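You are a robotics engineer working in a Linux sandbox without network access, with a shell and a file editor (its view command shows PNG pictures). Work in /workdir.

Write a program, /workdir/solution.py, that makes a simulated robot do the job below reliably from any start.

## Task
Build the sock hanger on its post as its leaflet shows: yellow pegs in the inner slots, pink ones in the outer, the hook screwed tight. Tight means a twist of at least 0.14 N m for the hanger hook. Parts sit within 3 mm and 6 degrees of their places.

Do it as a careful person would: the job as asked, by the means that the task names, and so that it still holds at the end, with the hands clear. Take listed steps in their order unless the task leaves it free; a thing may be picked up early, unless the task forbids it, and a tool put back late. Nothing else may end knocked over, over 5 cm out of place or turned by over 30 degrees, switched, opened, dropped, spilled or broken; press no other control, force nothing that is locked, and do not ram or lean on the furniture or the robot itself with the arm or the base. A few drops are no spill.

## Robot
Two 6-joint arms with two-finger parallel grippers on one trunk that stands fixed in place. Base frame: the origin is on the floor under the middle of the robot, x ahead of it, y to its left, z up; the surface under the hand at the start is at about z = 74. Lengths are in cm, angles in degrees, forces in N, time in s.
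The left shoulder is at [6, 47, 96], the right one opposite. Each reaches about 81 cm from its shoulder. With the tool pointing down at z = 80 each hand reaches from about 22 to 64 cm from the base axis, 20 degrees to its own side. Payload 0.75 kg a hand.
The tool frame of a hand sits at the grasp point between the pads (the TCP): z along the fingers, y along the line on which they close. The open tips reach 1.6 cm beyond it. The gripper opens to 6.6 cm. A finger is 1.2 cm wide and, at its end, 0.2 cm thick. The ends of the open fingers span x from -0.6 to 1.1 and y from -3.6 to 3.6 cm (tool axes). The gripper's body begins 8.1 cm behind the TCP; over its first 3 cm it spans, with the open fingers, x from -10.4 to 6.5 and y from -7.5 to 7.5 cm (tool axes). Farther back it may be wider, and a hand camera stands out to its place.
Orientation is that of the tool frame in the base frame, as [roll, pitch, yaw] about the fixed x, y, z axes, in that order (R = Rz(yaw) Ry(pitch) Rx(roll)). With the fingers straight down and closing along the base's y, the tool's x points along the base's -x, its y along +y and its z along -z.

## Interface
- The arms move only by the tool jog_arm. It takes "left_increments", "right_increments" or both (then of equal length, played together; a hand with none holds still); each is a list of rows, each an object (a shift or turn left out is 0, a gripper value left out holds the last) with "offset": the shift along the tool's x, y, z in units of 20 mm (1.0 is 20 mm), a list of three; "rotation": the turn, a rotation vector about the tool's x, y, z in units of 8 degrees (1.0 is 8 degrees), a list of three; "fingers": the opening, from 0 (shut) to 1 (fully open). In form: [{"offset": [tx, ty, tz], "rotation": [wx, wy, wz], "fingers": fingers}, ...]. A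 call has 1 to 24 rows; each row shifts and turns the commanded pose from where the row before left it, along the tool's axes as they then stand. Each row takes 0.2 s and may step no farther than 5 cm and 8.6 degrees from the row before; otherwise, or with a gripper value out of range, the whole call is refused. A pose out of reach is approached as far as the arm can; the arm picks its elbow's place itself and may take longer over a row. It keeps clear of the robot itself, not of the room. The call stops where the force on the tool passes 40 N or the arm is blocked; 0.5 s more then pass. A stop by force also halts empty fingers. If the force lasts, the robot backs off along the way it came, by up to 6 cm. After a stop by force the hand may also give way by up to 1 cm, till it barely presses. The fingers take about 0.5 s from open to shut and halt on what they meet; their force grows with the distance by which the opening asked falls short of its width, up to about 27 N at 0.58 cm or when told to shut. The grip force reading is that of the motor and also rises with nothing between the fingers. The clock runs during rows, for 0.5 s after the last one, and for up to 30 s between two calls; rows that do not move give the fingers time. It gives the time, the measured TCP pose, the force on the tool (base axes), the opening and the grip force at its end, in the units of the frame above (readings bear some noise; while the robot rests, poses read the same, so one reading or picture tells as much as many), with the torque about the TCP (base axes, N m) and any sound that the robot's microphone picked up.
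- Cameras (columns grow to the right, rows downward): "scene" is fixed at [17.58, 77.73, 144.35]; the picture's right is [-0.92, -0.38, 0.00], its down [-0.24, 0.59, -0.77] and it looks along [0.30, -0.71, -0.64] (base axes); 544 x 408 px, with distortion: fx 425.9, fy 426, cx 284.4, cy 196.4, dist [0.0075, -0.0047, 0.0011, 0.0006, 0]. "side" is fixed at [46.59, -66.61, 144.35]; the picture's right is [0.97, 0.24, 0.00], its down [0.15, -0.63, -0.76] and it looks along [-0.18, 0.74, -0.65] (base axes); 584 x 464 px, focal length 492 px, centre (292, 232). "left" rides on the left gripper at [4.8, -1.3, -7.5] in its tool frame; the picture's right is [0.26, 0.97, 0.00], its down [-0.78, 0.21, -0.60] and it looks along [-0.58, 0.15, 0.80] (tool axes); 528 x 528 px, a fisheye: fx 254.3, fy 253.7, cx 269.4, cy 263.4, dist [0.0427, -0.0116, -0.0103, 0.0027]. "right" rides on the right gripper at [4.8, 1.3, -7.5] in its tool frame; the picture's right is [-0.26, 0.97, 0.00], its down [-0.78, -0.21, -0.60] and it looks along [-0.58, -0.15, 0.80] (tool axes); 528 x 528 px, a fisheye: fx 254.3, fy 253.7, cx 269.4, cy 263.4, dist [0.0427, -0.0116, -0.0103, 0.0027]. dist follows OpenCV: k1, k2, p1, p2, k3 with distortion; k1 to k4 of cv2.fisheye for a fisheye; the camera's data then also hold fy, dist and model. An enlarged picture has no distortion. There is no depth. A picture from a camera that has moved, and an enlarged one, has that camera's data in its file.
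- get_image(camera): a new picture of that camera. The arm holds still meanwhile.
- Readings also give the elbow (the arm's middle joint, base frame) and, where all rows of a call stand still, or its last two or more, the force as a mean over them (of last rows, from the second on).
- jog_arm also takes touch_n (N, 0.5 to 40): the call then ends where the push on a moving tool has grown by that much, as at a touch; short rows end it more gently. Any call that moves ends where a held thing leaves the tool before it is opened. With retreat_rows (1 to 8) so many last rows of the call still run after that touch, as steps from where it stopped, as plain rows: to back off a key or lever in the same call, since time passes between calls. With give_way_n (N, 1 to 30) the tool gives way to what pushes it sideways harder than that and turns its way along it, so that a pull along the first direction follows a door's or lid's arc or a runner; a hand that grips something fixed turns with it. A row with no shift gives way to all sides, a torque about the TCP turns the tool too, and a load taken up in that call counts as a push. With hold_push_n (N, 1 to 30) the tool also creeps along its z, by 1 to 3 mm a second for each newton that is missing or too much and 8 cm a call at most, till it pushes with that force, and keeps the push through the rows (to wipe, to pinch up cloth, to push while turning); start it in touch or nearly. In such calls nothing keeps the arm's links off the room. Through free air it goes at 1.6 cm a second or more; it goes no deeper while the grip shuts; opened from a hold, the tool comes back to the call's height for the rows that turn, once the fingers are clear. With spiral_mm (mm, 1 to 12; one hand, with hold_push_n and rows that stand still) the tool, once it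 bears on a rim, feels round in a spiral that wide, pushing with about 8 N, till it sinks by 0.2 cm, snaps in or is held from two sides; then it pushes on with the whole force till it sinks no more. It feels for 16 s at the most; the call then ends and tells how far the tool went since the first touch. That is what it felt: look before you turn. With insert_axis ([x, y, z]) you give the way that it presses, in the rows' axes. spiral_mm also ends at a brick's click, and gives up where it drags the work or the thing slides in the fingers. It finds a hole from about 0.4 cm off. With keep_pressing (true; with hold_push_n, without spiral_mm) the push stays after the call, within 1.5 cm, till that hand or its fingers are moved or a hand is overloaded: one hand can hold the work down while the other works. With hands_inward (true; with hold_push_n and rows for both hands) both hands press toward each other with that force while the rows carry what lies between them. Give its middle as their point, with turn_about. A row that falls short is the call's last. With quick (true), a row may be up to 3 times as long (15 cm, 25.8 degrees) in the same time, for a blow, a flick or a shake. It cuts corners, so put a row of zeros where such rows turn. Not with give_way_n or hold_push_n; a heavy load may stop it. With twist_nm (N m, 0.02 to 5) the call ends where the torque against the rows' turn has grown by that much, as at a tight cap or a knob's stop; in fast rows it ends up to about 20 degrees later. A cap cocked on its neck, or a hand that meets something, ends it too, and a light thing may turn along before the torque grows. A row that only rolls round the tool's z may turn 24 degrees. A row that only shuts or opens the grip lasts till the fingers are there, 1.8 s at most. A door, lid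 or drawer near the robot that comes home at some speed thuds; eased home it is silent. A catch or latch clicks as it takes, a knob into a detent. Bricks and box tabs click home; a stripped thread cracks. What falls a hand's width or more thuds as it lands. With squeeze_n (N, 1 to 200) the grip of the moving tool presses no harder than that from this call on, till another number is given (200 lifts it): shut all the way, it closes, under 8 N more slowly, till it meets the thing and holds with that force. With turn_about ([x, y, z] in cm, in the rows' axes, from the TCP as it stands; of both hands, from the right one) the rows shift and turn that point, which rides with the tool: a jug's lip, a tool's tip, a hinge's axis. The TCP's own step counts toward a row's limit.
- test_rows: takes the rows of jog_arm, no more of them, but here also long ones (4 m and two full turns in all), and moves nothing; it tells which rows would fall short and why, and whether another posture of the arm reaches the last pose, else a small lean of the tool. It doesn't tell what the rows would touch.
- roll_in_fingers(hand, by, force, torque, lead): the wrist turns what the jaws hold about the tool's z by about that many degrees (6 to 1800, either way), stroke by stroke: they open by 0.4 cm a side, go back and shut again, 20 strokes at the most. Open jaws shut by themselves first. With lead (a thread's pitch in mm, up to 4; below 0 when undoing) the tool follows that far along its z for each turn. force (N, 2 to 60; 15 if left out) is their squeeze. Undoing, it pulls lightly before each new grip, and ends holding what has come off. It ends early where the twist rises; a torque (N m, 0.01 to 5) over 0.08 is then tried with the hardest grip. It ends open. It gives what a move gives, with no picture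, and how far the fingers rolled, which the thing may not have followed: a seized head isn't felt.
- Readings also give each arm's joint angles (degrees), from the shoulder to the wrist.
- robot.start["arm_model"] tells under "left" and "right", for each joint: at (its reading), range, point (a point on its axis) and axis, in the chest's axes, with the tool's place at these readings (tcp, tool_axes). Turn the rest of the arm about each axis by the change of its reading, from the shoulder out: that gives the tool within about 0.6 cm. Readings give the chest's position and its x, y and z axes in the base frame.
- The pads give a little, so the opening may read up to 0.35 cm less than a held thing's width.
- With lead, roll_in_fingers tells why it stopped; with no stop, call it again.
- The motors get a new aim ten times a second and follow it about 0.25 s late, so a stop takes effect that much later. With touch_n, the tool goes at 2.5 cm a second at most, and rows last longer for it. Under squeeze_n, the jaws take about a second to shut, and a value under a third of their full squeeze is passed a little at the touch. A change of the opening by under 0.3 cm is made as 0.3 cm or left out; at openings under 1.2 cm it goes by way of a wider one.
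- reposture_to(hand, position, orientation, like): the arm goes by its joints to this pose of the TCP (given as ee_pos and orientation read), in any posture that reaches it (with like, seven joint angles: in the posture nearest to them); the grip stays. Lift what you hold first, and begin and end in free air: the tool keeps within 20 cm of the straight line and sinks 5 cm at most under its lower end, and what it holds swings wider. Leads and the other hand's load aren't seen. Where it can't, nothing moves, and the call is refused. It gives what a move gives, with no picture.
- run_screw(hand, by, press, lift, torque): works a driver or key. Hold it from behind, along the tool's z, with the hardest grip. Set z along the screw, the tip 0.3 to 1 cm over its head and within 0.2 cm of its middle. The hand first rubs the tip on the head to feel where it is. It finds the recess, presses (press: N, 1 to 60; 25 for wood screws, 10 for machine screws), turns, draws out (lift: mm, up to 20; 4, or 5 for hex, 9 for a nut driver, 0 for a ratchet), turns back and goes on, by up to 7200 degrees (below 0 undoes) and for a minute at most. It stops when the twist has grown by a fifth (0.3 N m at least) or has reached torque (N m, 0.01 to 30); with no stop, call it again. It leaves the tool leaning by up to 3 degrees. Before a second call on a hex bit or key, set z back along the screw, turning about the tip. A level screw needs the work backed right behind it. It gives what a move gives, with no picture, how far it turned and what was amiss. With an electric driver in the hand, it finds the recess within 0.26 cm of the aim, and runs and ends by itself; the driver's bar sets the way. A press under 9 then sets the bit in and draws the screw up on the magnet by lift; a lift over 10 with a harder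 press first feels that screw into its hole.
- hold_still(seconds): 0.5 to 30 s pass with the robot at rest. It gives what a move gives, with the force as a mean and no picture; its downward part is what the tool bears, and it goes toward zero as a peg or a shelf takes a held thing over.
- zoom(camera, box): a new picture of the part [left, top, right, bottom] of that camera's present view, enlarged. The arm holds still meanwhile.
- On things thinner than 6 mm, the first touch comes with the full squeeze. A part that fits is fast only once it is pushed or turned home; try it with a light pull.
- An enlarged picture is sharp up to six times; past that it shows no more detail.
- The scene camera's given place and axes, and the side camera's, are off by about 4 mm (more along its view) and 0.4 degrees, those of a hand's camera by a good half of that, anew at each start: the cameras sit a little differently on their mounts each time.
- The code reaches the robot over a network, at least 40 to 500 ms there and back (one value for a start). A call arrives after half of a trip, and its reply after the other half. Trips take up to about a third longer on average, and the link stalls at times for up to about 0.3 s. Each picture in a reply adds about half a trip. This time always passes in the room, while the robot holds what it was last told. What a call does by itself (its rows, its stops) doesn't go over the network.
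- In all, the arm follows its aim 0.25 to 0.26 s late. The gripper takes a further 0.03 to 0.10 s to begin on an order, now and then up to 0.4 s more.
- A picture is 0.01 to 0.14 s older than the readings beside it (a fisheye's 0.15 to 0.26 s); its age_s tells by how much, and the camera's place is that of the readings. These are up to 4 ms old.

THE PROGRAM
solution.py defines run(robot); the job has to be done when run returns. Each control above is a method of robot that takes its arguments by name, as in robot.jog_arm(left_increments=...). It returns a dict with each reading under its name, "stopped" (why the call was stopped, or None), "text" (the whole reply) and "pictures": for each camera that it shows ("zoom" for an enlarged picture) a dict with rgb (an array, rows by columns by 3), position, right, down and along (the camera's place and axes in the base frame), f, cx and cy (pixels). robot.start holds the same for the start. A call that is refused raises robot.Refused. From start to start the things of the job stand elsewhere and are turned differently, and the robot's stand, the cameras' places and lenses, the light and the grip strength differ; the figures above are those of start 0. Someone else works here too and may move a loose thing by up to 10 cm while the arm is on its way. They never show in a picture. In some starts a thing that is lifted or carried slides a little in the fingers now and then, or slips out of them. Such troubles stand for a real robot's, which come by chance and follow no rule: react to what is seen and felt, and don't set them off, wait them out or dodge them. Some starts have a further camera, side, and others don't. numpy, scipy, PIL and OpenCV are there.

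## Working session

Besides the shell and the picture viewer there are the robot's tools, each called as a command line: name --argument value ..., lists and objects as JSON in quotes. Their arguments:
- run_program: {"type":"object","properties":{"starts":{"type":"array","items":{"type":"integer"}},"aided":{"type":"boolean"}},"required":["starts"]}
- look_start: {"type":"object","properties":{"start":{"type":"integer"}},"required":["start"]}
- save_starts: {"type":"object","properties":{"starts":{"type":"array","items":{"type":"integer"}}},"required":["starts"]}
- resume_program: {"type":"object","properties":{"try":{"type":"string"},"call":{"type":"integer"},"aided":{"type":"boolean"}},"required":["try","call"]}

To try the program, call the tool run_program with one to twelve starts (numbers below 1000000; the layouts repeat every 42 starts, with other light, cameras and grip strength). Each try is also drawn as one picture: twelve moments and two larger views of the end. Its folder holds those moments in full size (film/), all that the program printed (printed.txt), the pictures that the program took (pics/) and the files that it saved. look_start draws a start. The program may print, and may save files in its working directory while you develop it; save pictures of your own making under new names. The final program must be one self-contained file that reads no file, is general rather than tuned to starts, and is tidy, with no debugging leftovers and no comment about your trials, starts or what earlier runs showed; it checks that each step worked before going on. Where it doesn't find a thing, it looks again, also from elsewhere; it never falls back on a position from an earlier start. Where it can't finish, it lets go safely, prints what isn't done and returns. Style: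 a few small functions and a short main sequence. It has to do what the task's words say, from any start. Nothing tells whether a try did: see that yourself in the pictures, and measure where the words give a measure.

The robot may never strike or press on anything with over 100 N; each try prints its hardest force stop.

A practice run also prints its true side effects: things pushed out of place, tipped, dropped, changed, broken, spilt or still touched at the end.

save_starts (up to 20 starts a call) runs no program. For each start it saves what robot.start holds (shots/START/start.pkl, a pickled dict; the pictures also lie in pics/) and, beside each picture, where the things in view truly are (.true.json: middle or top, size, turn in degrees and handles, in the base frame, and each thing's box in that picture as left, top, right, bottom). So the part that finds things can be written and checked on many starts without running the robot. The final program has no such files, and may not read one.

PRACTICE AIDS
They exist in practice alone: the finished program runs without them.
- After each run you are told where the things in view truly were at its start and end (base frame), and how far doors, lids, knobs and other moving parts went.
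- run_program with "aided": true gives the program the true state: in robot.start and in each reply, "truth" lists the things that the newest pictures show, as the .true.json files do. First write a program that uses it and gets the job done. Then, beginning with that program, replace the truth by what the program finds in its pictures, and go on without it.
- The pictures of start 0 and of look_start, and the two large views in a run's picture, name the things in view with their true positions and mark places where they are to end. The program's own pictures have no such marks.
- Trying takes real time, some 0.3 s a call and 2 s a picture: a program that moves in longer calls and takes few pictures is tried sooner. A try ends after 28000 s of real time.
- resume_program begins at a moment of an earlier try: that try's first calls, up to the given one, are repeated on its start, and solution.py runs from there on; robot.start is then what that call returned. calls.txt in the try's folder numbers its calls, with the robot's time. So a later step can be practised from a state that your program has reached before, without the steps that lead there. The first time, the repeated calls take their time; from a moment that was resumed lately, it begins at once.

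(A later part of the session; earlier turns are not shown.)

```bash
cd /workdir && cat src/10_geometry.py src/20_parts.py src/30_vision.py
```

```text
import contextlib
import copy
import functools
import heapq
import itertools

import cv2
import numpy as np
from scipy.optimize import least_squares
from scipy.spatial import ConvexHull
from scipy.spatial.transform import Rotation

# ---------------------------------------------------------------- geometry (cm, degrees, 4 x 4 poses)

X, Y, Z = np.eye(3)
inv = np.linalg.inv
norm = np.linalg.norm


def unit(v):
    return v / np.maximum(norm(v, axis=-1, keepdims=True), 1e-9)


def soft(value, low, high):
    return np.clip((value - low) / (high - low), 0, 1)


def shift(v):
    pose = np.tile(np.eye(4), np.shape(v)[:-1] + (1, 1))
    pose[..., :3, 3] = v
    return pose


def turn(rotvec):
    pose = shift(0 * rotvec)
    matrices = Rotation.from_rotvec(np.reshape(rotvec, (-1, 3)), degrees=True).as_matrix()
    pose[..., :3, :3] = matrices.reshape(pose.shape[:-2] + (3, 3))
    return pose


def frame(origin, y, z):
    """The pose at origin with this z axis and, as nearly as can be, this y axis."""
    z = unit(np.asarray(z, float))
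    x = unit(np.cross(y, z))
    pose = shift(origin)
    pose[:3, :3] = np.column_stack([x, np.cross(z, x), z])
    return pose


def apply(pose, points):
    return points @ pose[:3, :3].T + pose[:3, 3]


def rotvec(pose):
    return Rotation.from_matrix(pose[:3, :3]).as_rotvec(degrees=True)


def angle(a, b):
    return np.degrees(np.arccos(np.clip(unit(a) @ unit(b), -1, 1)))


def gap(a, b):
    """Distance and angle between two poses."""
    return norm(a[:3, 3] - b[:3, 3]), norm(rotvec(inv(a) @ b))


def blend(a, b, share):
    pose = a @ turn(share * rotvec(inv(a) @ b))
    pose[:3, 3] = a[:3, 3] + share * (b[:3, 3] - a[:3, 3])
    return pose


def box(xs, ys, zs):
    return np.array(list(itertools.product(xs, ys, zs)), float)


def ring(radius, z, count=36):
    a = np.arange(count) * 2 * np.pi / count
    return np.column_stack([radius * np.cos(a), radius * np.sin(a), np.full(count, z)])


def cylinder(radius, low, high, count=24):
    return np.vstack([ring(radius, low, count), ring(radius, high, count)])


def rect(xs, ys, z):
    return box(xs, ys, [z])[[0, 1, 3, 2]]


def loop(points, radius=0.0):
    return [(a, b, radius) for a, b in zip(points, np.roll(points, -1, 0))]


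def prism(low, high, radius=0.0):
    return loop(low, radius) + loop(high, radius) + [(a, b, radius) for a, b in zip(low, high)]


class Solids:
    """Convex bodies, each given by its corners. rim holds points along their edges, about grain apart."""

    def __init__(self, bodies, grain=0.5):
        self.corners = [np.asarray(b, float) for b in bodies]
        hulls = [ConvexHull(b) for b in self.corners]
        planes = [np.unique(hull.equations.round(5), axis=0) for hull in hulls]
        self.first = np.cumsum([0] + [len(p) for p in planes[:-1]])
        self.planes = np.vstack(planes).astype(np.float32)
        self.extent = np.vstack(self.corners)
        self.low, self.high = self.extent.min(0), self.extent.max(0)
        self.middle = (self.low + self.high) / 2
        self.size = norm(self.extent - self.middle, axis=1).max()
        lines = [np.linspace(a, b, 2 + int(norm(b - a) / grain))
                 for hull in hulls for face in hull.simplices for a, b, _ in loop(hull.points[face])]
        points = np.vstack([self.extent] + lines)
        self.rim = points[np.unique((points / grain).round(), axis=0, return_index=True)[1]]

    def heights(self, points):
        return points.astype(np.float32) @ self.planes[:, :3].T + self.planes[:, 3]

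    def distance(self, points):
        """How far each point lies outside (negative: inside)."""
        return np.maximum.reduceat(self.heights(points), self.first, axis=-1).min(-1)

    def nearest(self, points, most):
        """The least distance of these points, or most if that is less."""
        points = points[((points > self.low - most) & (points < self.high + most)).all(1)]
        return min(most, self.distance(points).min()) if len(points) else most

    def cut(self, points, eye, grow=0.0):
        """Whether a body lies on the line from each point to the eye."""
        near, far = self.heights(points) - grow, self.heights(eye) - grow
        with np.errstate(divide='ignore', invalid='ignore'):
            t = near / (near - far)
        enter = np.where(near > 0, np.where(far > 0, 2, t), 0)
        leave = np.where((near <= 0) & (far > 0), t, 1)
        return (np.maximum.reduceat(enter, self.first, axis=1)
                < np.minimum.reduceat(leave, self.first, axis=1)).any(1)


class Shape(Solids):
    """A part: its bodies, its colour, and points on its edges (round ones have a radius)."""

    def __init__(self, colour, bodies, edges, spacing=0.14):
        super().__init__(bodies)
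        self.colour = colour
        samples = []
        for a, b, radius in edges:
            count = max(1, round(norm(b - a) / spacing))
            for share in (np.arange(count) + 0.5) / count:
                for r in {radius, -radius}:
                    samples.append([*(a + share * (b - a)), *unit(b - a), r])
        samples = np.array(samples)
        self.points, self.tangents, self.radii = samples[:, :3], samples[:, 3:6], samples[:, 6:]

    def outline(self, eye):
        """The edge points that an eye (in the part's frame) sees, with their tangents."""
        points = self.points + self.radii * unit(np.cross(self.tangents, eye - self.points))
        seen = ~self.cut(points, eye, -0.012)
        return points[seen], self.tangents[seen]


def clearance(bodies, obstacles, most):
    """The least distance between two lists of (solids, pose), or most if that is less."""
    others, places = zip(*obstacles)
    backs, low, high = inv(np.array(places)), np.array([o.low for o in others]), np.array([o.high for o in others])
    for solids, pose in bodies:
        poses = backs @ pose
        middles = poses[:, :3, :3] @ solids.middle + poses[:, :3, 3]
        for k in np.flatnonzero(norm(middles - np.clip(middles, low, high), axis=1) < solids.size + most):
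            most = others[k].nearest(apply(poses[k], solids.rim), most)
            most = solids.nearest(apply(inv(poses[k]), others[k].rim), most)
            if most <= 0:
                return most
    return most
# ---------------------------------------------------------------- the parts, the board and the gripper

SLOTS = {'yellow': 7.8, 'pink': 13.2}  # the slots' distances from the hub's axis
ARM_TOP = 1.0
RING = 7.62  # how high the middle of the hook's ring is
TIP = np.array([0.33, 0, 1.6])  # between the fingers' ends, in the tool frame
CAMERA = np.array([4.8, 0, -7.5])  # about where it rides
WIDE_OPEN = 6.6


def hub_shape():
    """Origin: the middle of the top face. The sockets lie on the x and y axes."""
    edges = loop(ring(3.6, 0, 72)) + loop(ring(3.6, -2.2, 72)) + [(-2.2 * Z, 0 * Z, 3.6), (Z, 2.3 * Z, 0.4)]
    for k in range(4):
        edges += loop(apply(turn(90 * k * Z), rect((1.27, 2.93), (-0.53, 0.53), 0)))
    return Shape('teal', [cylinder(3.6, -2.2, 0), cylinder(0.4, 0, 2.4, 12)], edges)


def arm_shapes():
    """An arm, and its tenon's edges alone; in the hub's frame, as it sits in the socket on the x axis."""
    (a0, a1), (b0, b1) = [(r - 0.83, r + 0.83) for r in SLOTS.values()]
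    length, width, slot, height = (1.3, 15.0), (-1.1, 1.1), (-0.57, 0.57), (0, ARM_TOP)
    tenon = ((1.3, 2.9), (-0.5, 0.5), (-2.0, 0))
    bodies = [box(length, ys, height) for ys in ((-1.1, -0.57), (0.57, 1.1))] + [box(*tenon[:2], (-2.0, ARM_TOP))]
    bodies += [box(xs, width, height) for xs in ((1.3, a0), (a1, b0), (b1, 15.0))]
    edges = []
    for xs, ys, zs in ((length, width, height), tenon, ((a0, a1), slot, height), ((b0, b1), slot, height)):
        edges += prism(rect(xs, ys, zs[0]), rect(xs, ys, zs[1]))
    root, end = [rect(*tenon[:2], z) for z in (0, -2.0)]
    return Shape('white', bodies, edges), Shape('white', bodies, loop(end) + [(a, b, 0) for a, b in zip(root, end)], 0.07)


def peg_shapes(colour):
    """A peg, and its head alone. Origin: under the middle of the head."""
    core, bevel = ((-0.95, 0.95), (-0.53, 0.53), (0.15, 1.05)), 0.15
    outward = unit(np.array([v for v in itertools.product((-1.0, 0, 1), repeat=3) if any(v)]))
    head = (box(*core)[:, None] + bevel * outward).reshape(-1, 3)
    neck, knee, tip = [rect((-x, x), (-0.5, 0.5), z) for x, z in ((0.75, 0), (0.75, -4.8), (0.33, -5.8))]
    edges = prism(*[rect(*core[:2], z) for z in core[2]], bevel)
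    body = loop(neck) + loop(tip) + [(a, b, 0) for a, b in zip([*neck, *knee], [*knee, *tip])]
    return Shape(colour, [head, np.vstack([neck, knee, tip])], edges + body, 0.1), Shape(colour, [head], edges, 0.07)


def hook_shape():
    """Origin: under the middle of the disc. The wire lies in the x-z plane."""
    sweep = np.radians(np.linspace(235, -20, 9))
    wire = np.vstack([3.25 * Z, 4.8 * Z, RING * Z + 2.2 * np.column_stack([np.cos(sweep), 0 * sweep, np.sin(sweep)])])
    foot, shoulder, neck = [ring(radius, z, 12) for radius, z in ((1.4, 0.6), (1.4, 2.55), (0.5, 3.25))]
    bodies = [cylinder(2.8, 0, 0.6), np.vstack([foot, shoulder, neck])]
    edges = loop(ring(2.8, 0, 48)) + loop(ring(2.8, 0.6, 48)) + loop(foot)
    edges += [(0 * Z, 0.6 * Z, 2.8), (0.6 * Z, 2.55 * Z, 1.38)]
    for a, b in zip(wire, wire[1:]):
        bodies.append(apply(frame(a, Y, b - a), cylinder(0.38, 0, norm(b - a), 8)))
        edges.append((a, b, 0.38))
    return Shape('teal', bodies, edges)


HUB, (ARM, TENON), HOOK = hub_shape(), arm_shapes(), hook_shape()
FLIP = shift(ARM_TOP * Z) @ turn(180 * X)  # turns an arm upside down
HEADS = dict(map(peg_shapes, SLOTS))  # what shows of each kind of peg over its rack
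PEGS = {shape.colour: shape for shape in HEADS}
NAMES = {ARM: 'arm', HOOK: 'hook', **{shape: colour + ' peg' for colour, shape in PEGS.items()}}

# The board's frame: its origin is the hub's, x points away from the robot and y along the board.
BOARD_TOP, TABLE_TOP, RACK_TOP = -9.6, -10.5, -3.2
BOARD_X, BOARD_Y, RACK_X = (-16.3, 17.3), (-41, 41), (-0.5, 7.5)
GROUND = Solids([box((-60, 60), (-80, 80), (TABLE_TOP - 9, TABLE_TOP)),
                 box(BOARD_X, BOARD_Y, (TABLE_TOP - 9, BOARD_TOP))], 200)
POST = Solids([apply(turn(45 * Z), box((-2.3, 2.3), (-2.3, 2.3), (BOARD_TOP, -2.2)))], 0.8)
RACKS = Solids([box((x - 1.25, x + 1.25), (-38.7, -18.4), (RACK_TOP - 1, RACK_TOP)) for x in RACK_X]
               + [box((x - 1.25, x + 1.25), ys, (BOARD_TOP, RACK_TOP)) for x in RACK_X
                  for ys in ((-38.7, -37.7), (-19.4, -18.4))], 0.8)
RESTS = Solids([box((x - 1.6, x + 1.6), (y - 0.4, y + 0.4), (BOARD_TOP, BOARD_TOP + 2.4))
                for x in (-10.8, -3.8, 3.2, 10.2) for y in (26.3, 32.8)], 0.8)
LEAFLET = Solids([np.vstack([box((18.3, 42), (-22.7, 22.7), [TABLE_TOP]), box((37, 42), (-24, 24), [17])])], 3)
STAND = Solids([box((-40, 18), (-65, 65), (0, 84))], 200)  # what the robot stands on, in the base frame


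def blade(opening, side):
    """A finger's end and its section 4.7 cm farther back."""
    sections = (((-0.17, 0.84), (0, 0.146), 1.6), ((-2.02, 1.71), (0.55, 2.45), -3.1))
    return [(rect(*section) + opening / 2 * Y) * [1, side, 1] for section in sections]


@functools.cache
def fingers(opening):
    bodies, edges = [], []
    for side in (-1, 1):
        tip, middle = blade(opening, side)
        ys = side * (opening / 2 + np.array([0.7, 2.85]))
        knuckle = np.vstack([middle, box((-2.8, 2.9), ys, (-4.1, -5.3)), box((-2.1, 2.1), ys, [-7.7])])
        bodies += [np.vstack([tip, middle]), knuckle]
        edges += loop(tip) + [(a, a + 0.7 * (b - a), 0) for a, b in zip(tip, middle)]
    return Shape('grey', bodies, edges, 0.1)


RAIL = Solids([box((-2.4, 2.4), (-8, 8), (-10.5, -7.5))], 1.0)
HOUSING = Solids([box((2, 6.7), (-2.4, 2.4), (-10.3, -7.0)), box((-4.2, 2.5), (-2.5, 2.5), (-14, -8.3)),
                  box((-10.5, -4), (-2.8, 2.8), (-14.6, -10)), cylinder(4.2, -24, -14, 8)], 1.0)
LIMBS = Solids([box((-3, 9), (-5, 5), (0, 33))], 3), Solids([cylinder(3.8, -3, 30, 8)], 3)


def gripper(pose, opening):
    return [(fingers(round(opening, 1)), pose), (RAIL, pose), (HOUSING, pose)]
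# ---------------------------------------------------------------- pictures and fitting parts to them


class View:
    """One picture with its camera. pose is the camera's place in the base frame, as read."""

    def __init__(self, picture):
        self.pose = shift(picture['position'])
        self.pose[:3, :3] = Rotation.from_matrix(
            np.column_stack([picture[k] for k in ('right', 'down', 'along')])).as_matrix()
        self.focal = np.array([picture['f'], picture.get('fy', picture['f'])])
        self.centre = np.array([picture['cx'], picture['cy']]) - 0.5
        self.fisheye = picture['dist'] if picture.get('model') == 'fisheye' else None
        self.rgb = picture['rgb']
        self.image = cv2.GaussianBlur(self.rgb.astype(np.float32), (0, 0), 0.8) + 12
        self.masks = {}
        self.screens = []

    def bend(self, theta):
        return theta * np.polyval([*self.fisheye[::-1], 1], theta ** 2)

    def project(self, points):
        """Pixels of points given in the camera's frame."""
        flat = points[..., :2]
        if self.fisheye is None:
            return flat / np.maximum(points[..., 2:], 0.1) * self.focal + self.centre
        theta = np.arctan2(norm(flat, axis=-1, keepdims=True), points[..., 2:])
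        return unit(flat) * self.bend(np.minimum(theta, 1.4)) * self.focal + self.centre

    def rays(self, pixels):
        flat = (pixels - self.centre) / self.focal
        if self.fisheye is None:
            return unit(np.concatenate([flat, np.ones_like(flat[..., :1])], -1))
        table = np.linspace(0, 1.4, 200)
        theta = np.interp(norm(flat, axis=-1, keepdims=True), self.bend(table), table)
        return np.concatenate([unit(flat) * np.sin(theta), np.cos(theta)], -1)

    def inside(self, pixels, margin=2):
        return ((pixels > margin) & (pixels < np.array(self.rgb.shape[1::-1]) - 1 - margin)).all(-1)

    def sees(self, points):
        return (self.inside(self.project(points)) & (points[:, 2] > 0)).any()

    def hidden(self):
        """The pixels that fingers and known parts cover."""
        covered = np.zeros(self.rgb.shape[:2], np.uint8)
        for solids, place, _ in self.screens:
            if isinstance(solids, Shape):
                covered |= silhouette(self, solids, place)
        return covered

    def mask(self, colour):
        """How well each pixel matches a part's colour, from 0 to 1."""
        if colour not in self.masks:
            r, g, b = np.moveaxis(np.log(self.image), 2, 0)
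            self.masks[colour] = {
                'teal': lambda: soft(np.minimum(g, b + 0.05) - r, 0.2, 0.42),
                'yellow': lambda: soft(g - b, 0.62, 0.95) * soft(r - g, 0.65, 0.45),
                'pink': lambda: soft(r - g, 0.22, 0.36) * soft(b - g, -0.12, 0.02),
                'white': lambda: soft(r - b, 0.42, 0.24) * soft(g - r, 0.12, 0.04) * soft(r - g, 0.3, 0.2)
                * soft(g, 4.1, 4.5),
                'grey': lambda: soft(r - b, 0.42, 0.24) * soft(g - r, 0.12, 0.04),
            }[colour]().astype(np.float32)
        return self.masks[colour]


def sample(image, pixels):
    return cv2.remap(image, pixels.astype(np.float32), None, cv2.INTER_LINEAR, borderMode=cv2.BORDER_REPLICATE)


def nudge(pose, pivot, step):
    """Shift a pose by step[:3] and turn it by step[3:] about a point, all in its own frame."""
    return pose @ shift(pivot + step[:3]) @ turn(step[3:]) @ shift(-pivot)


class EdgeScan:
    """Edge strength across a part's outline, for a part at a pose in the camera's frame."""

    def __init__(self, view, shape, pose, span, most=420):
        eye = inv(pose)[:3, 3]
        points, tangents = shape.outline(eye)
        total = len(points)
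        keep = view.inside(view.project(apply(pose, points))) & (norm(np.cross(tangents, unit(eye - points)), axis=1) > 0.2)
        for solids, place, grow in view.screens:
            keep &= ~solids.cut(apply(inv(place) @ pose, points), inv(place)[:3, 3], grow)
        self.share = keep.sum() / max(total, 1)
        keep = np.flatnonzero(keep)[::max(1, int(np.ceil(keep.sum() / most)))]
        self.view, self.points, tangents = view, points[keep], tangents[keep]
        if len(keep) < 12:
            self.share = 0
            return
        self.pixels = view.project(apply(pose, self.points))
        along = unit(view.project(apply(pose, self.points + 0.01 * tangents)) - self.pixels)
        self.across = along[:, ::-1] * [-1, 1]
        self.steps = np.arange(-span - 1, span + 2)
        line = self.pixels[:, None] + self.steps[:, None] * self.across[:, None]
        tone = sum(sample(view.image, line + k * along[:, None]) for k in (-1.5, 0, 1.5)) / 3
        slope = norm(np.gradient(tone, axis=1), axis=2)
        strength = slope ** 2 / (slope ** 2 + (0.03 * tone.mean(2)) ** 2)
        strength *= (slope / (cv2.dilate(slope, np.ones((1, 5))) + 1e-6)) ** 4
        self.inner = True
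        for side in (-1, 1):
            beyond = apply(inv(pose), 200 * view.rays(self.pixels + 2 * side * self.across))
            solid = shape.cut(beyond, eye)
            match = sample(view.mask(shape.colour), line + 2.5 * side * self.across[:, None])
            strength *= np.where(solid[:, None], 0.35 + 0.65 * match, 1 - 0.6 * match)
            self.inner &= solid
        self.strength = strength * view.inside(line, 1)

    def offsets(self, pose):
        return ((self.view.project(apply(pose, self.points)) - self.pixels) * self.across).sum(1)

    def pull(self, pose, width):
        """For each point: how far off the likeliest edge lies, and how sure that is."""
        apart = self.steps - self.offsets(pose)[:, None]
        weight = self.strength * np.exp(-0.5 * (apart / width) ** 2)
        total = weight.sum(1)
        return (weight * apart).sum(1) / (total + 1e-9), total / (total + 0.25) * (~self.inner | (width < 5))

    def hits(self, pose):
        miss, sure = self.pull(pose, 1.0)
        return sure * (abs(miss) < 0.8)


class Fit:
    """A part's pose in the camera's frame, the share of its outline in view and how much of that matches."""

    def __init__(self, pose, share=0.0, match=0.0, info=None):
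        self.pose, self.share, self.match, self.info = pose, share, match, info


def fit(view, shape, guess, slack=(0.5, 4.0), span=12, axes=np.eye(3), start=None):
    """Draw a part's outline, from the guess or from another start, onto the edges within span pixels.

    slack: how far (cm, degrees) the guess may be off, along and about these axes of the part's frame."""
    pose, basis = guess if start is None else start, np.kron(np.eye(2), axes)
    stiffness = basis / np.concatenate([np.broadcast_to(s, 3) for s in slack]) ** 2.0 @ basis.T
    probes = [nudge(np.eye(4), shape.middle, 0.01 * e) for e in np.eye(6)]
    widths = [w for w in (24, 16, 11, 8, 5.5, 4, 2.8, 2, 1.4, 1.2) if w <= span / 2]
    for k, width in enumerate(widths):
        if k % 2 == 0:
            scan = EdgeScan(view, shape, pose, int(2.5 * width + 2))
            if not scan.share:
                return Fit(pose)
            slopes = np.column_stack([scan.offsets(pose @ probe) / 0.01 for probe in probes])
        for _ in range(4):
            miss, sure = scan.pull(pose, width)
            weighted = slopes.T * sure / (width + 1) ** 2 / 2
            away = inv(pose) @ guess
            back = np.concatenate([apply(away, shape.middle) - shape.middle, rotvec(away)])
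            info = weighted @ slopes
            pose = nudge(pose, shape.middle, 1.3 * np.linalg.solve(info + stiffness, weighted @ miss + stiffness @ back))
    return Fit(pose, scan.share, np.average(scan.hits(pose), weights=1 - 0.7 * scan.inner), info / 100 + stiffness)


def match_outlines(view, shape, poses, reach):
    """Slide the silhouette of each pose (all about one point) by up to reach over the part's colour.

    Gives the best score and its pose."""
    middle = apply(poses[0], shape.middle)
    facing = frame(0 * Z, Y, middle)
    cell = shape.size / 32
    focal, half, slide = norm(middle) / cell, 42, int(reach / cell) + 1
    axis = np.arange(-half - slide, half + slide + 1) / focal
    rays = apply(facing, np.dstack([*np.meshgrid(axis, axis), np.ones((len(axis),) * 2)]))
    pixels = view.project(rays)
    known = view.inside(pixels, 0) & (rays[..., 2] > 0.1)
    known &= sample(view.hidden, pixels) == 0
    patch = np.where(known, 2 * sample(view.mask(shape.colour), pixels) - 1, -0.1).astype(np.float32)
    away = norm(np.dstack(np.mgrid[-slide:slide + 1, -slide:slide + 1]), axis=2) / slide
    found = []
    for pose in poses:
        stencil = np.zeros((2 * half + 1,) * 2, np.uint8)
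        local = inv(facing) @ pose
        for body in shape.corners:
            p = apply(local, body)
            corners = ((p[:, :2] / np.maximum(p[:, 2:], 0.1) * focal + half) * 8).astype(np.int32)
            cv2.fillConvexPoly(stencil, cv2.convexHull(corners), 1, shift=3)
        halo = cv2.dilate(stencil, np.ones((9, 9), np.uint8)) - stencil
        scores = cv2.matchTemplate(patch, (stencil - 0.5 * halo).astype(np.float32), cv2.TM_CCORR)
        scores -= 0.5 * halo.sum() + 0.05 * stencil.sum() * away ** 2
        row, col = np.unravel_index(scores.argmax(), scores.shape)
        moved = unit(apply(facing, np.array([col - slide, row - slide, focal]))) * norm(middle)
        found.append((scores[row, col] * cell ** 2, shift(moved - middle) @ pose))
    return max(found, key=lambda f: f[0])


def silhouette(view, solids, pose):
    """The pixels that bodies at this pose in the camera's frame cover."""
    covered = np.zeros(view.rgb.shape[:2], np.uint8)
    for body in solids.corners:
        points = apply(pose, body)
        points = (points[:, None] + np.linspace(0, 1, 9)[:, None, None, None] * (points - points[:, None])).reshape(-1, 3)
        points = points[points[:, 2] > 0.5]
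        if len(points):
            cv2.fillConvexPoly(covered, cv2.convexHull(np.clip(view.project(points), -3e4, 3e4).astype(np.int32)), 1)
    return covered
```

```bash
cd /workdir && cat src/40_kinematics.py src/50_hand.py src/60_scene.py
```

```text
# ---------------------------------------------------------------- the arms' kinematics

UPPER_ARM, FOREARM, HAND = np.array([6.0, 0, 30]), 30.0, 20.0
AXES = np.array([Z, Y, Y, Z, Y, Z])
LOW = np.array([-174.5, -103.5, 16, -174.5, -104.5, -174.5])
HIGH = np.array([174.5, 69.7, 177.5, 174.5, 125.5, 174.5])
NEVER = np.inf  # the cost of what can't be done


def links(shoulder, joints):
    """The frames of the six joints and of the TCP, for one set of joint angles or for many."""
    joints = np.asarray(joints, float)
    pose = np.broadcast_to(shift(shoulder), joints.shape[:-1] + (4, 4))
    frames = []
    for k, link in enumerate((0 * Z, 0 * Z, UPPER_ARM, 0 * Z, FOREARM * Z, 0 * Z)):
        pose = pose @ shift(link) @ turn(joints[..., k, None] * AXES[k])
        frames.append(pose)
    return frames + [pose @ shift(HAND * Z)]


def solve(shoulder, poses):
    """Joint angles (elbow up, wrist bent down) for one TCP pose or for many; a stretched arm where it's too far."""
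    wrist = poses[..., :3, 3] - HAND * poses[..., :3, 2] - shoulder
    upper, kink = norm(UPPER_ARM), np.arctan2(UPPER_ARM[0], UPPER_ARM[2])
    bend = np.arccos(np.clip(((wrist ** 2).sum(-1) - upper ** 2 - FOREARM ** 2) / (2 * upper * FOREARM), -1, 1))
    waist = np.arctan2(wrist[..., 1], wrist[..., 0])
    lean = (np.arctan2(norm(wrist[..., :2], axis=-1), wrist[..., 2])
            - np.arctan2(FOREARM * np.sin(bend), upper + FOREARM * np.cos(bend)))
    forearm = turn(np.degrees(waist)[..., None] * Z) @ turn(np.degrees(lean + bend)[..., None] * Y)
    r = np.swapaxes(forearm[..., :3, :3], -1, -2) @ poses[..., :3, :3]
    return np.degrees(np.stack([waist, lean - kink, bend + kink, np.arctan2(r[..., 1, 2], r[..., 0, 2]),
                                np.arccos(np.clip(r[..., 2, 2], -1, 1)), np.arctan2(r[..., 2, 1], -r[..., 2, 0])], -1))


def like(joints, other):
    """The same postures, with the wrist turned over where that is nearer to the other joint angles."""
    both = np.stack([joints, joints * [1, 1, 1, 1, -1, 1] + [0, 0, 0, 180, 0, 180]])
    apart = (both - other + 180) % 360 - 180
    return other + np.where((abs(apart[0]) - abs(apart[1])).sum(-1, keepdims=True) <= 0, *apart)


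def strain(joints):
    """0 for an easy posture; it grows toward a straight wrist, a stretched elbow and limits, and is NEVER there."""
    spare = np.minimum(joints - [-90, -90, 30, -170, -100, -170], [90, 66.5, 170, 170, 121, 170] - joints)
    near = (soft(spare, np.array([10, 8, 22, 25, 15, 25]), 0) ** 2).sum(-1) + 5 * soft(abs(joints[..., 4]), 26, 0) ** 3
    return np.where(spare.min(-1) > 0, near, NEVER)
# ---------------------------------------------------------------- a hand with its camera

SAG = np.array([0, -0.3, -0.15, 0, -0.05, 0])  # how far a joint's aim lies from where it rests, on average
FRICTION = np.array([0.12, 0.75, 0.4, 0.2, 0.25, 0.2])  # and how much farther ahead while it moves


class Trouble(Exception):
    """A step didn't work out."""


class Part:
    """play: by how many degrees the part may be turned from its known pose."""
    seated, play = False, 4.0

    def __init__(self, shape, pose):
        self.shape, self.pose = shape, pose


def read_pose(reply, name):
    pose = shift(reply[name + '_ee_pos'])
    pose[:3, :3] = Rotation.from_euler('xyz', reply[name + '_orientation'], degrees=True).as_matrix()
    return pose


def row_between(a, b):
    step = inv(a) @ b
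    return {'offset': (step[:3, 3] / 2).tolist(), 'rotation': (rotvec(step) / 8).tolist()}


class Hand:
    """joints and pose are the readings put right by offsets; target is where the joints were last sent.

    held is the part in the fingers and grasp tells how it sits there."""

    def __init__(self, robot, name):
        self.robot, self.name = robot, name
        self.shoulder = np.add(robot.start['chest position'], robot.start['arm_model'][name]['point'][1])
        self.sense = -np.sign(self.shoulder[1])  # in which the robot counts the joints that roll
        self.home = np.array([20 * self.sense, -18, 100, 0, 95, 0])
        self.lens = View(robot.start['pictures'][name])
        self.mount = self.given_mount = inv(read_pose(robot.start, name)) @ self.lens.pose
        self.offsets, self.bias = np.zeros(6), np.zeros(6)
        self.held = self.grasp = None
        self.update(robot.start)
        self.restart()

    def update(self, reply):
        self.reply, self.opening = reply, reply[self.name + '_grip_width']
        told = np.delete(reply[self.name + '_joint angles'], 2) * [self.sense, 1, 1, self.sense, 1, self.sense]
        self.reading = like(solve(self.shoulder, read_pose(reply, self.name)), told)
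        self.joints = self.reading + self.offsets
        self.pose = self.pose_at(self.joints)
        if self.held:
            self.held.pose = self.pose @ inv(self.grasp.pose)

    def restart(self, lead=0.0):
        """Go on from where the arm stands, as the robot does after a stop."""
        self.aim, self.target, self.way = self.reading + lead, self.joints, np.zeros(6)

    def pose_at(self, joints):
        return links(self.shoulder, joints)[-1]

    def joints_for(self, poses):
        return solve(self.shoulder, poses)

    def jog(self, rows, **options):
        """Play rows; gives why the robot stopped, if it did."""
        for first in range(0, len(rows), 24):
            self.update(self.robot.jog_arm(**{self.name + '_increments': rows[first:first + 24]}, **options))
            if self.reply['stopped']:
                self.restart()
                return self.reply['stopped']
            if 'out of reach' in self.reply['text']:
                self.restart(SAG + FRICTION * self.way)
                return 'it is out of reach'

    def follow(self, path, pace=3.5, still=2, **options):
        """Go through these joint angles, pace cm a row at most, aiming ahead of sag and friction."""
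        poses = [self.pose_at(self.aim)]
        for joints in path:
            self.way = np.clip(self.way + (joints - self.target) / 0.2, -1, 1)
            aim = np.clip(joints - self.offsets + SAG + FRICTION * self.way + self.bias, LOW, HIGH)
            for count in itertools.count(1 + int(abs(aim - self.aim).max() / 15)):
                steps = self.pose_at(np.linspace(self.aim, aim, count + 1))
                if all(far <= pace and turned < 8.3 for far, turned in map(gap, steps, steps[1:])):
                    break
            poses += list(steps[1:])
            self.aim, self.target = aim, joints
        stopped = self.jog(list(map(row_between, poses, poses[1:])) + [{}] * still, **options)
        self.aim, self.target = like(self.aim, self.reading), like(self.target, self.joints)
        if stopped and not options:
            raise Trouble(f'the {self.name} hand was stopped: {stopped}')
        return stopped

    def line_to(self, pose, step=1.0, **options):
        start = self.pose_at(self.target)
        far, turned = gap(start, pose)
        count = 1 + int(max(far / step, turned / 7))
        path = [self.target]
        for k in range(count):
            path.append(like(self.joints_for(blend(start, pose, (k + 1) / count)), path[-1]))
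        if (np.abs(path[1:] - np.clip(path[1:], LOW, HIGH)) > [0, 3, 5, 3, 3, 3]).any():
            raise Trouble(f"the {self.name} hand can't go straight there")
        return self.follow(path[1:], **options)

    def miss(self):
        return gap(self.pose, self.pose_at(self.target))[0]

    def settle(self, within, tries=3):
        """In free air: correct the aim till the tool is this near to its target."""
        for _ in range(tries):
            if self.miss() < within or norm(self.reply[self.name + '_ft_force']) > 18:
                break
            goal, short, self.target = self.target, self.target - self.joints, self.joints
            self.bias = np.clip(self.bias + 0.8 * short * (self.way * short > 0), -2, 2)
            self.follow([goal])

    def set_fingers(self, opening, **options):
        self.jog([{'fingers': min(opening / WIDE_OPEN, 1.0)}], **options)

    def bodies(self, joints=None, opening=None):
        """The gripper and the arm's links, as (solids, pose)."""
        frames = links(self.shoulder, self.joints if joints is None else joints)
        return gripper(frames[-1], self.opening if opening is None else opening) + list(zip(LIMBS, frames[1:4:2]))

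    def look(self, points=None):
        """A picture, enlarged around these points of the base frame if any are given."""
        if points is None:
            view = View(self.robot.get_image(camera=self.name)['pictures'][self.name])
        else:
            local = apply(inv(self.pose @ self.mount), points)
            flat = np.clip(local[:, :2] / np.maximum(local[:, 2:], 0.1), -1.25, 1.25)
            window = (flat.min(0) + flat.max(0)) / 2 + np.clip(np.ptp(flat, axis=0).max() / 2, 0.2, 0.75) * box(
                (-1, 1), (-1, 1), [0])[:, :2]
            pixels = self.lens.project(np.column_stack([window, np.ones(4)]))
            half = abs(pixels - pixels.mean(0)).mean()
            middle = np.clip(pixels.mean(0), half, np.array(self.lens.rgb.shape[1::-1]) - half)
            corners = [int(v) for v in (*(middle - half), *(middle + half))]
            view = View(self.robot.zoom(camera=self.name, box=corners)['pictures']['zoom'])
        view.reading = like(self.joints_for(view.pose @ inv(self.given_mount)), self.reading)
        view.pose = self.pose_at(view.reading + self.offsets) @ self.mount
        return view
# ---------------------------------------------------------------- what stands where, and ways around it


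class Scene:
    def __init__(self, robot):
        self.hands = [Hand(robot, name) for name in ('left', 'right')]
        self.hub = Part(HUB, shift([45, 0, 84.5]) @ turn(-45 * Z))  # only to steer by till the hub is found
        self.hub.seated, self.hub.play = True, 1.5
        self.parts, self.hints = [], []
        self.random = np.random.default_rng(0)

    @property
    def board(self):
        return self.hub.pose @ turn(45 * Z)

    def other(self, hand):
        return self.hands[hand is self.hands[0]]

    def forget(self, part):
        """Unless it is in a hand, a part has to be looked for again, first where it was."""
        if part in self.parts and all(hand.held is not part for hand in self.hands):
            self.parts.remove(part)
            self.hints.insert(0, apply(part.pose, part.shape.middle) * [1, 1, 0] + (self.board[2, 3] + BOARD_TOP) * Z)

    def shift_seated(self, part, pose):
        """Note where a seated part shows. The hub takes the board along, and all that is on it."""
        step = shift(apply(pose - part.pose, part.shape.middle))
        for other in [part] + [other for other in self.parts if part is self.hub and other is not self.hands[0].held
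                               and other is not self.hands[1].held]:
            other.pose = step @ other.pose

    def things(self, but=()):
        """All that isn't the robot's or in its hands, as (solids, pose)."""
        but = [*but, *(hand.held for hand in self.hands)]
        return ([(solids, self.board) for solids in (GROUND, POST, RACKS, RESTS, LEAFLET)] + [(STAND, np.eye(4))]
                + [(part.shape, part.pose) for part in [self.hub] + self.parts if part not in but])

    def obstacles(self, hand):
        other = self.other(hand)
        return self.things() + other.bodies() + ([(other.held.shape, other.held.pose)] if other.held else [])

    def room(self, hand, joints, most, obstacles=None):
        """The clearance of a hand, with what it holds, in this posture."""
        load = [(hand.held.shape, hand.pose_at(joints) @ inv(hand.grasp.pose))] if hand.held else []
        return clearance(load + hand.bodies(joints), obstacles or self.obstacles(hand), most)

    def is_free(self, hand, start, goal, margin):
        """Whether the way between two postures keeps the margin; toward ends that don't, less will do."""
        obstacles = self.obstacles(hand)
        steps = np.linspace(start, goal, 2 + int((abs(goal - start) @ [1, 1, 0.8, 0.4, 0.4, 0.2]) / 1.5))
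        ends = [self.room(hand, joints, margin, obstacles) for joints in (start, goal)]
        marks = hand.pose_at(steps) @ [[0, 0, 0], [0, 8, -8], [1.6, -8, -8], [1, 1, 1]]
        run = 0.17 * np.cumsum(norm(np.diff(marks, axis=0, prepend=marks[:1]), axis=1).max(1))
        needs = np.minimum(margin, np.minimum(ends[0] + run, ends[1] + run[-1] - run) - 0.3)
        return all(self.room(hand, steps[k], margin, obstacles) >= needs[k]
                   for k in self.random.permutation(len(steps)) if needs[k] > 0)

    def step_from(self, hand, joints):
        """A free step by chance, mostly up, back and toward home; None if it isn't free."""
        pose = shift(self.random.normal(4 * Z, 2.5)) @ hand.pose_at(joints) @ shift(-self.random.uniform(0, 4) * Z)
        step = like(hand.joints_for(pose), joints)
        step += self.random.choice([0, 0, 0.3]) * self.random.random(6) * (hand.home - step)
        if strain(step) < NEVER and self.room(hand, step, 1.2) >= 1.2 and self.is_free(hand, joints, step, 1.0):
            return step

    def route(self, hand, goal):
        """Waypoints to a posture: steps branch out from both ends till two branches can be joined."""
        trees = [[hand.target]], [[goal]]
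        pairs = list(itertools.product(*trees))
        for k in range(400):
            for out, back in pairs:
                if self.is_free(hand, out[-1], back[-1], 2.0 if k < 200 else 1.2):
                    return out[1:] + back[::-1]
            tree, other = trees[k % 2], trees[1 - k % 2]
            stem = tree[self.random.integers(len(tree))]
            step, pairs = self.step_from(hand, stem[-1]), []
            if step is not None:
                tree.append(stem + [step])
                pairs = [(tree[-1], branch)[::1 - k % 2 * 2] for branch in other[:1] + other[1:][-3:]]
        raise Trouble(f'the {hand.name} hand finds no free way')

    def travel(self, hand, goal):
        hand.bias *= 0.5
        for joints in self.route(hand, goal):
            hand.follow([joints], pace=2.5 if hand.held else 4.0, still=2 * (joints is goal))
            if joints is not goal and abs(hand.target - joints).max() > 90:
                raise Trouble(f'the {hand.name} wrist has turned over')

    def park(self, hand):
        if abs(hand.target - hand.home).max() > 3:
            self.travel(hand, hand.home)
```

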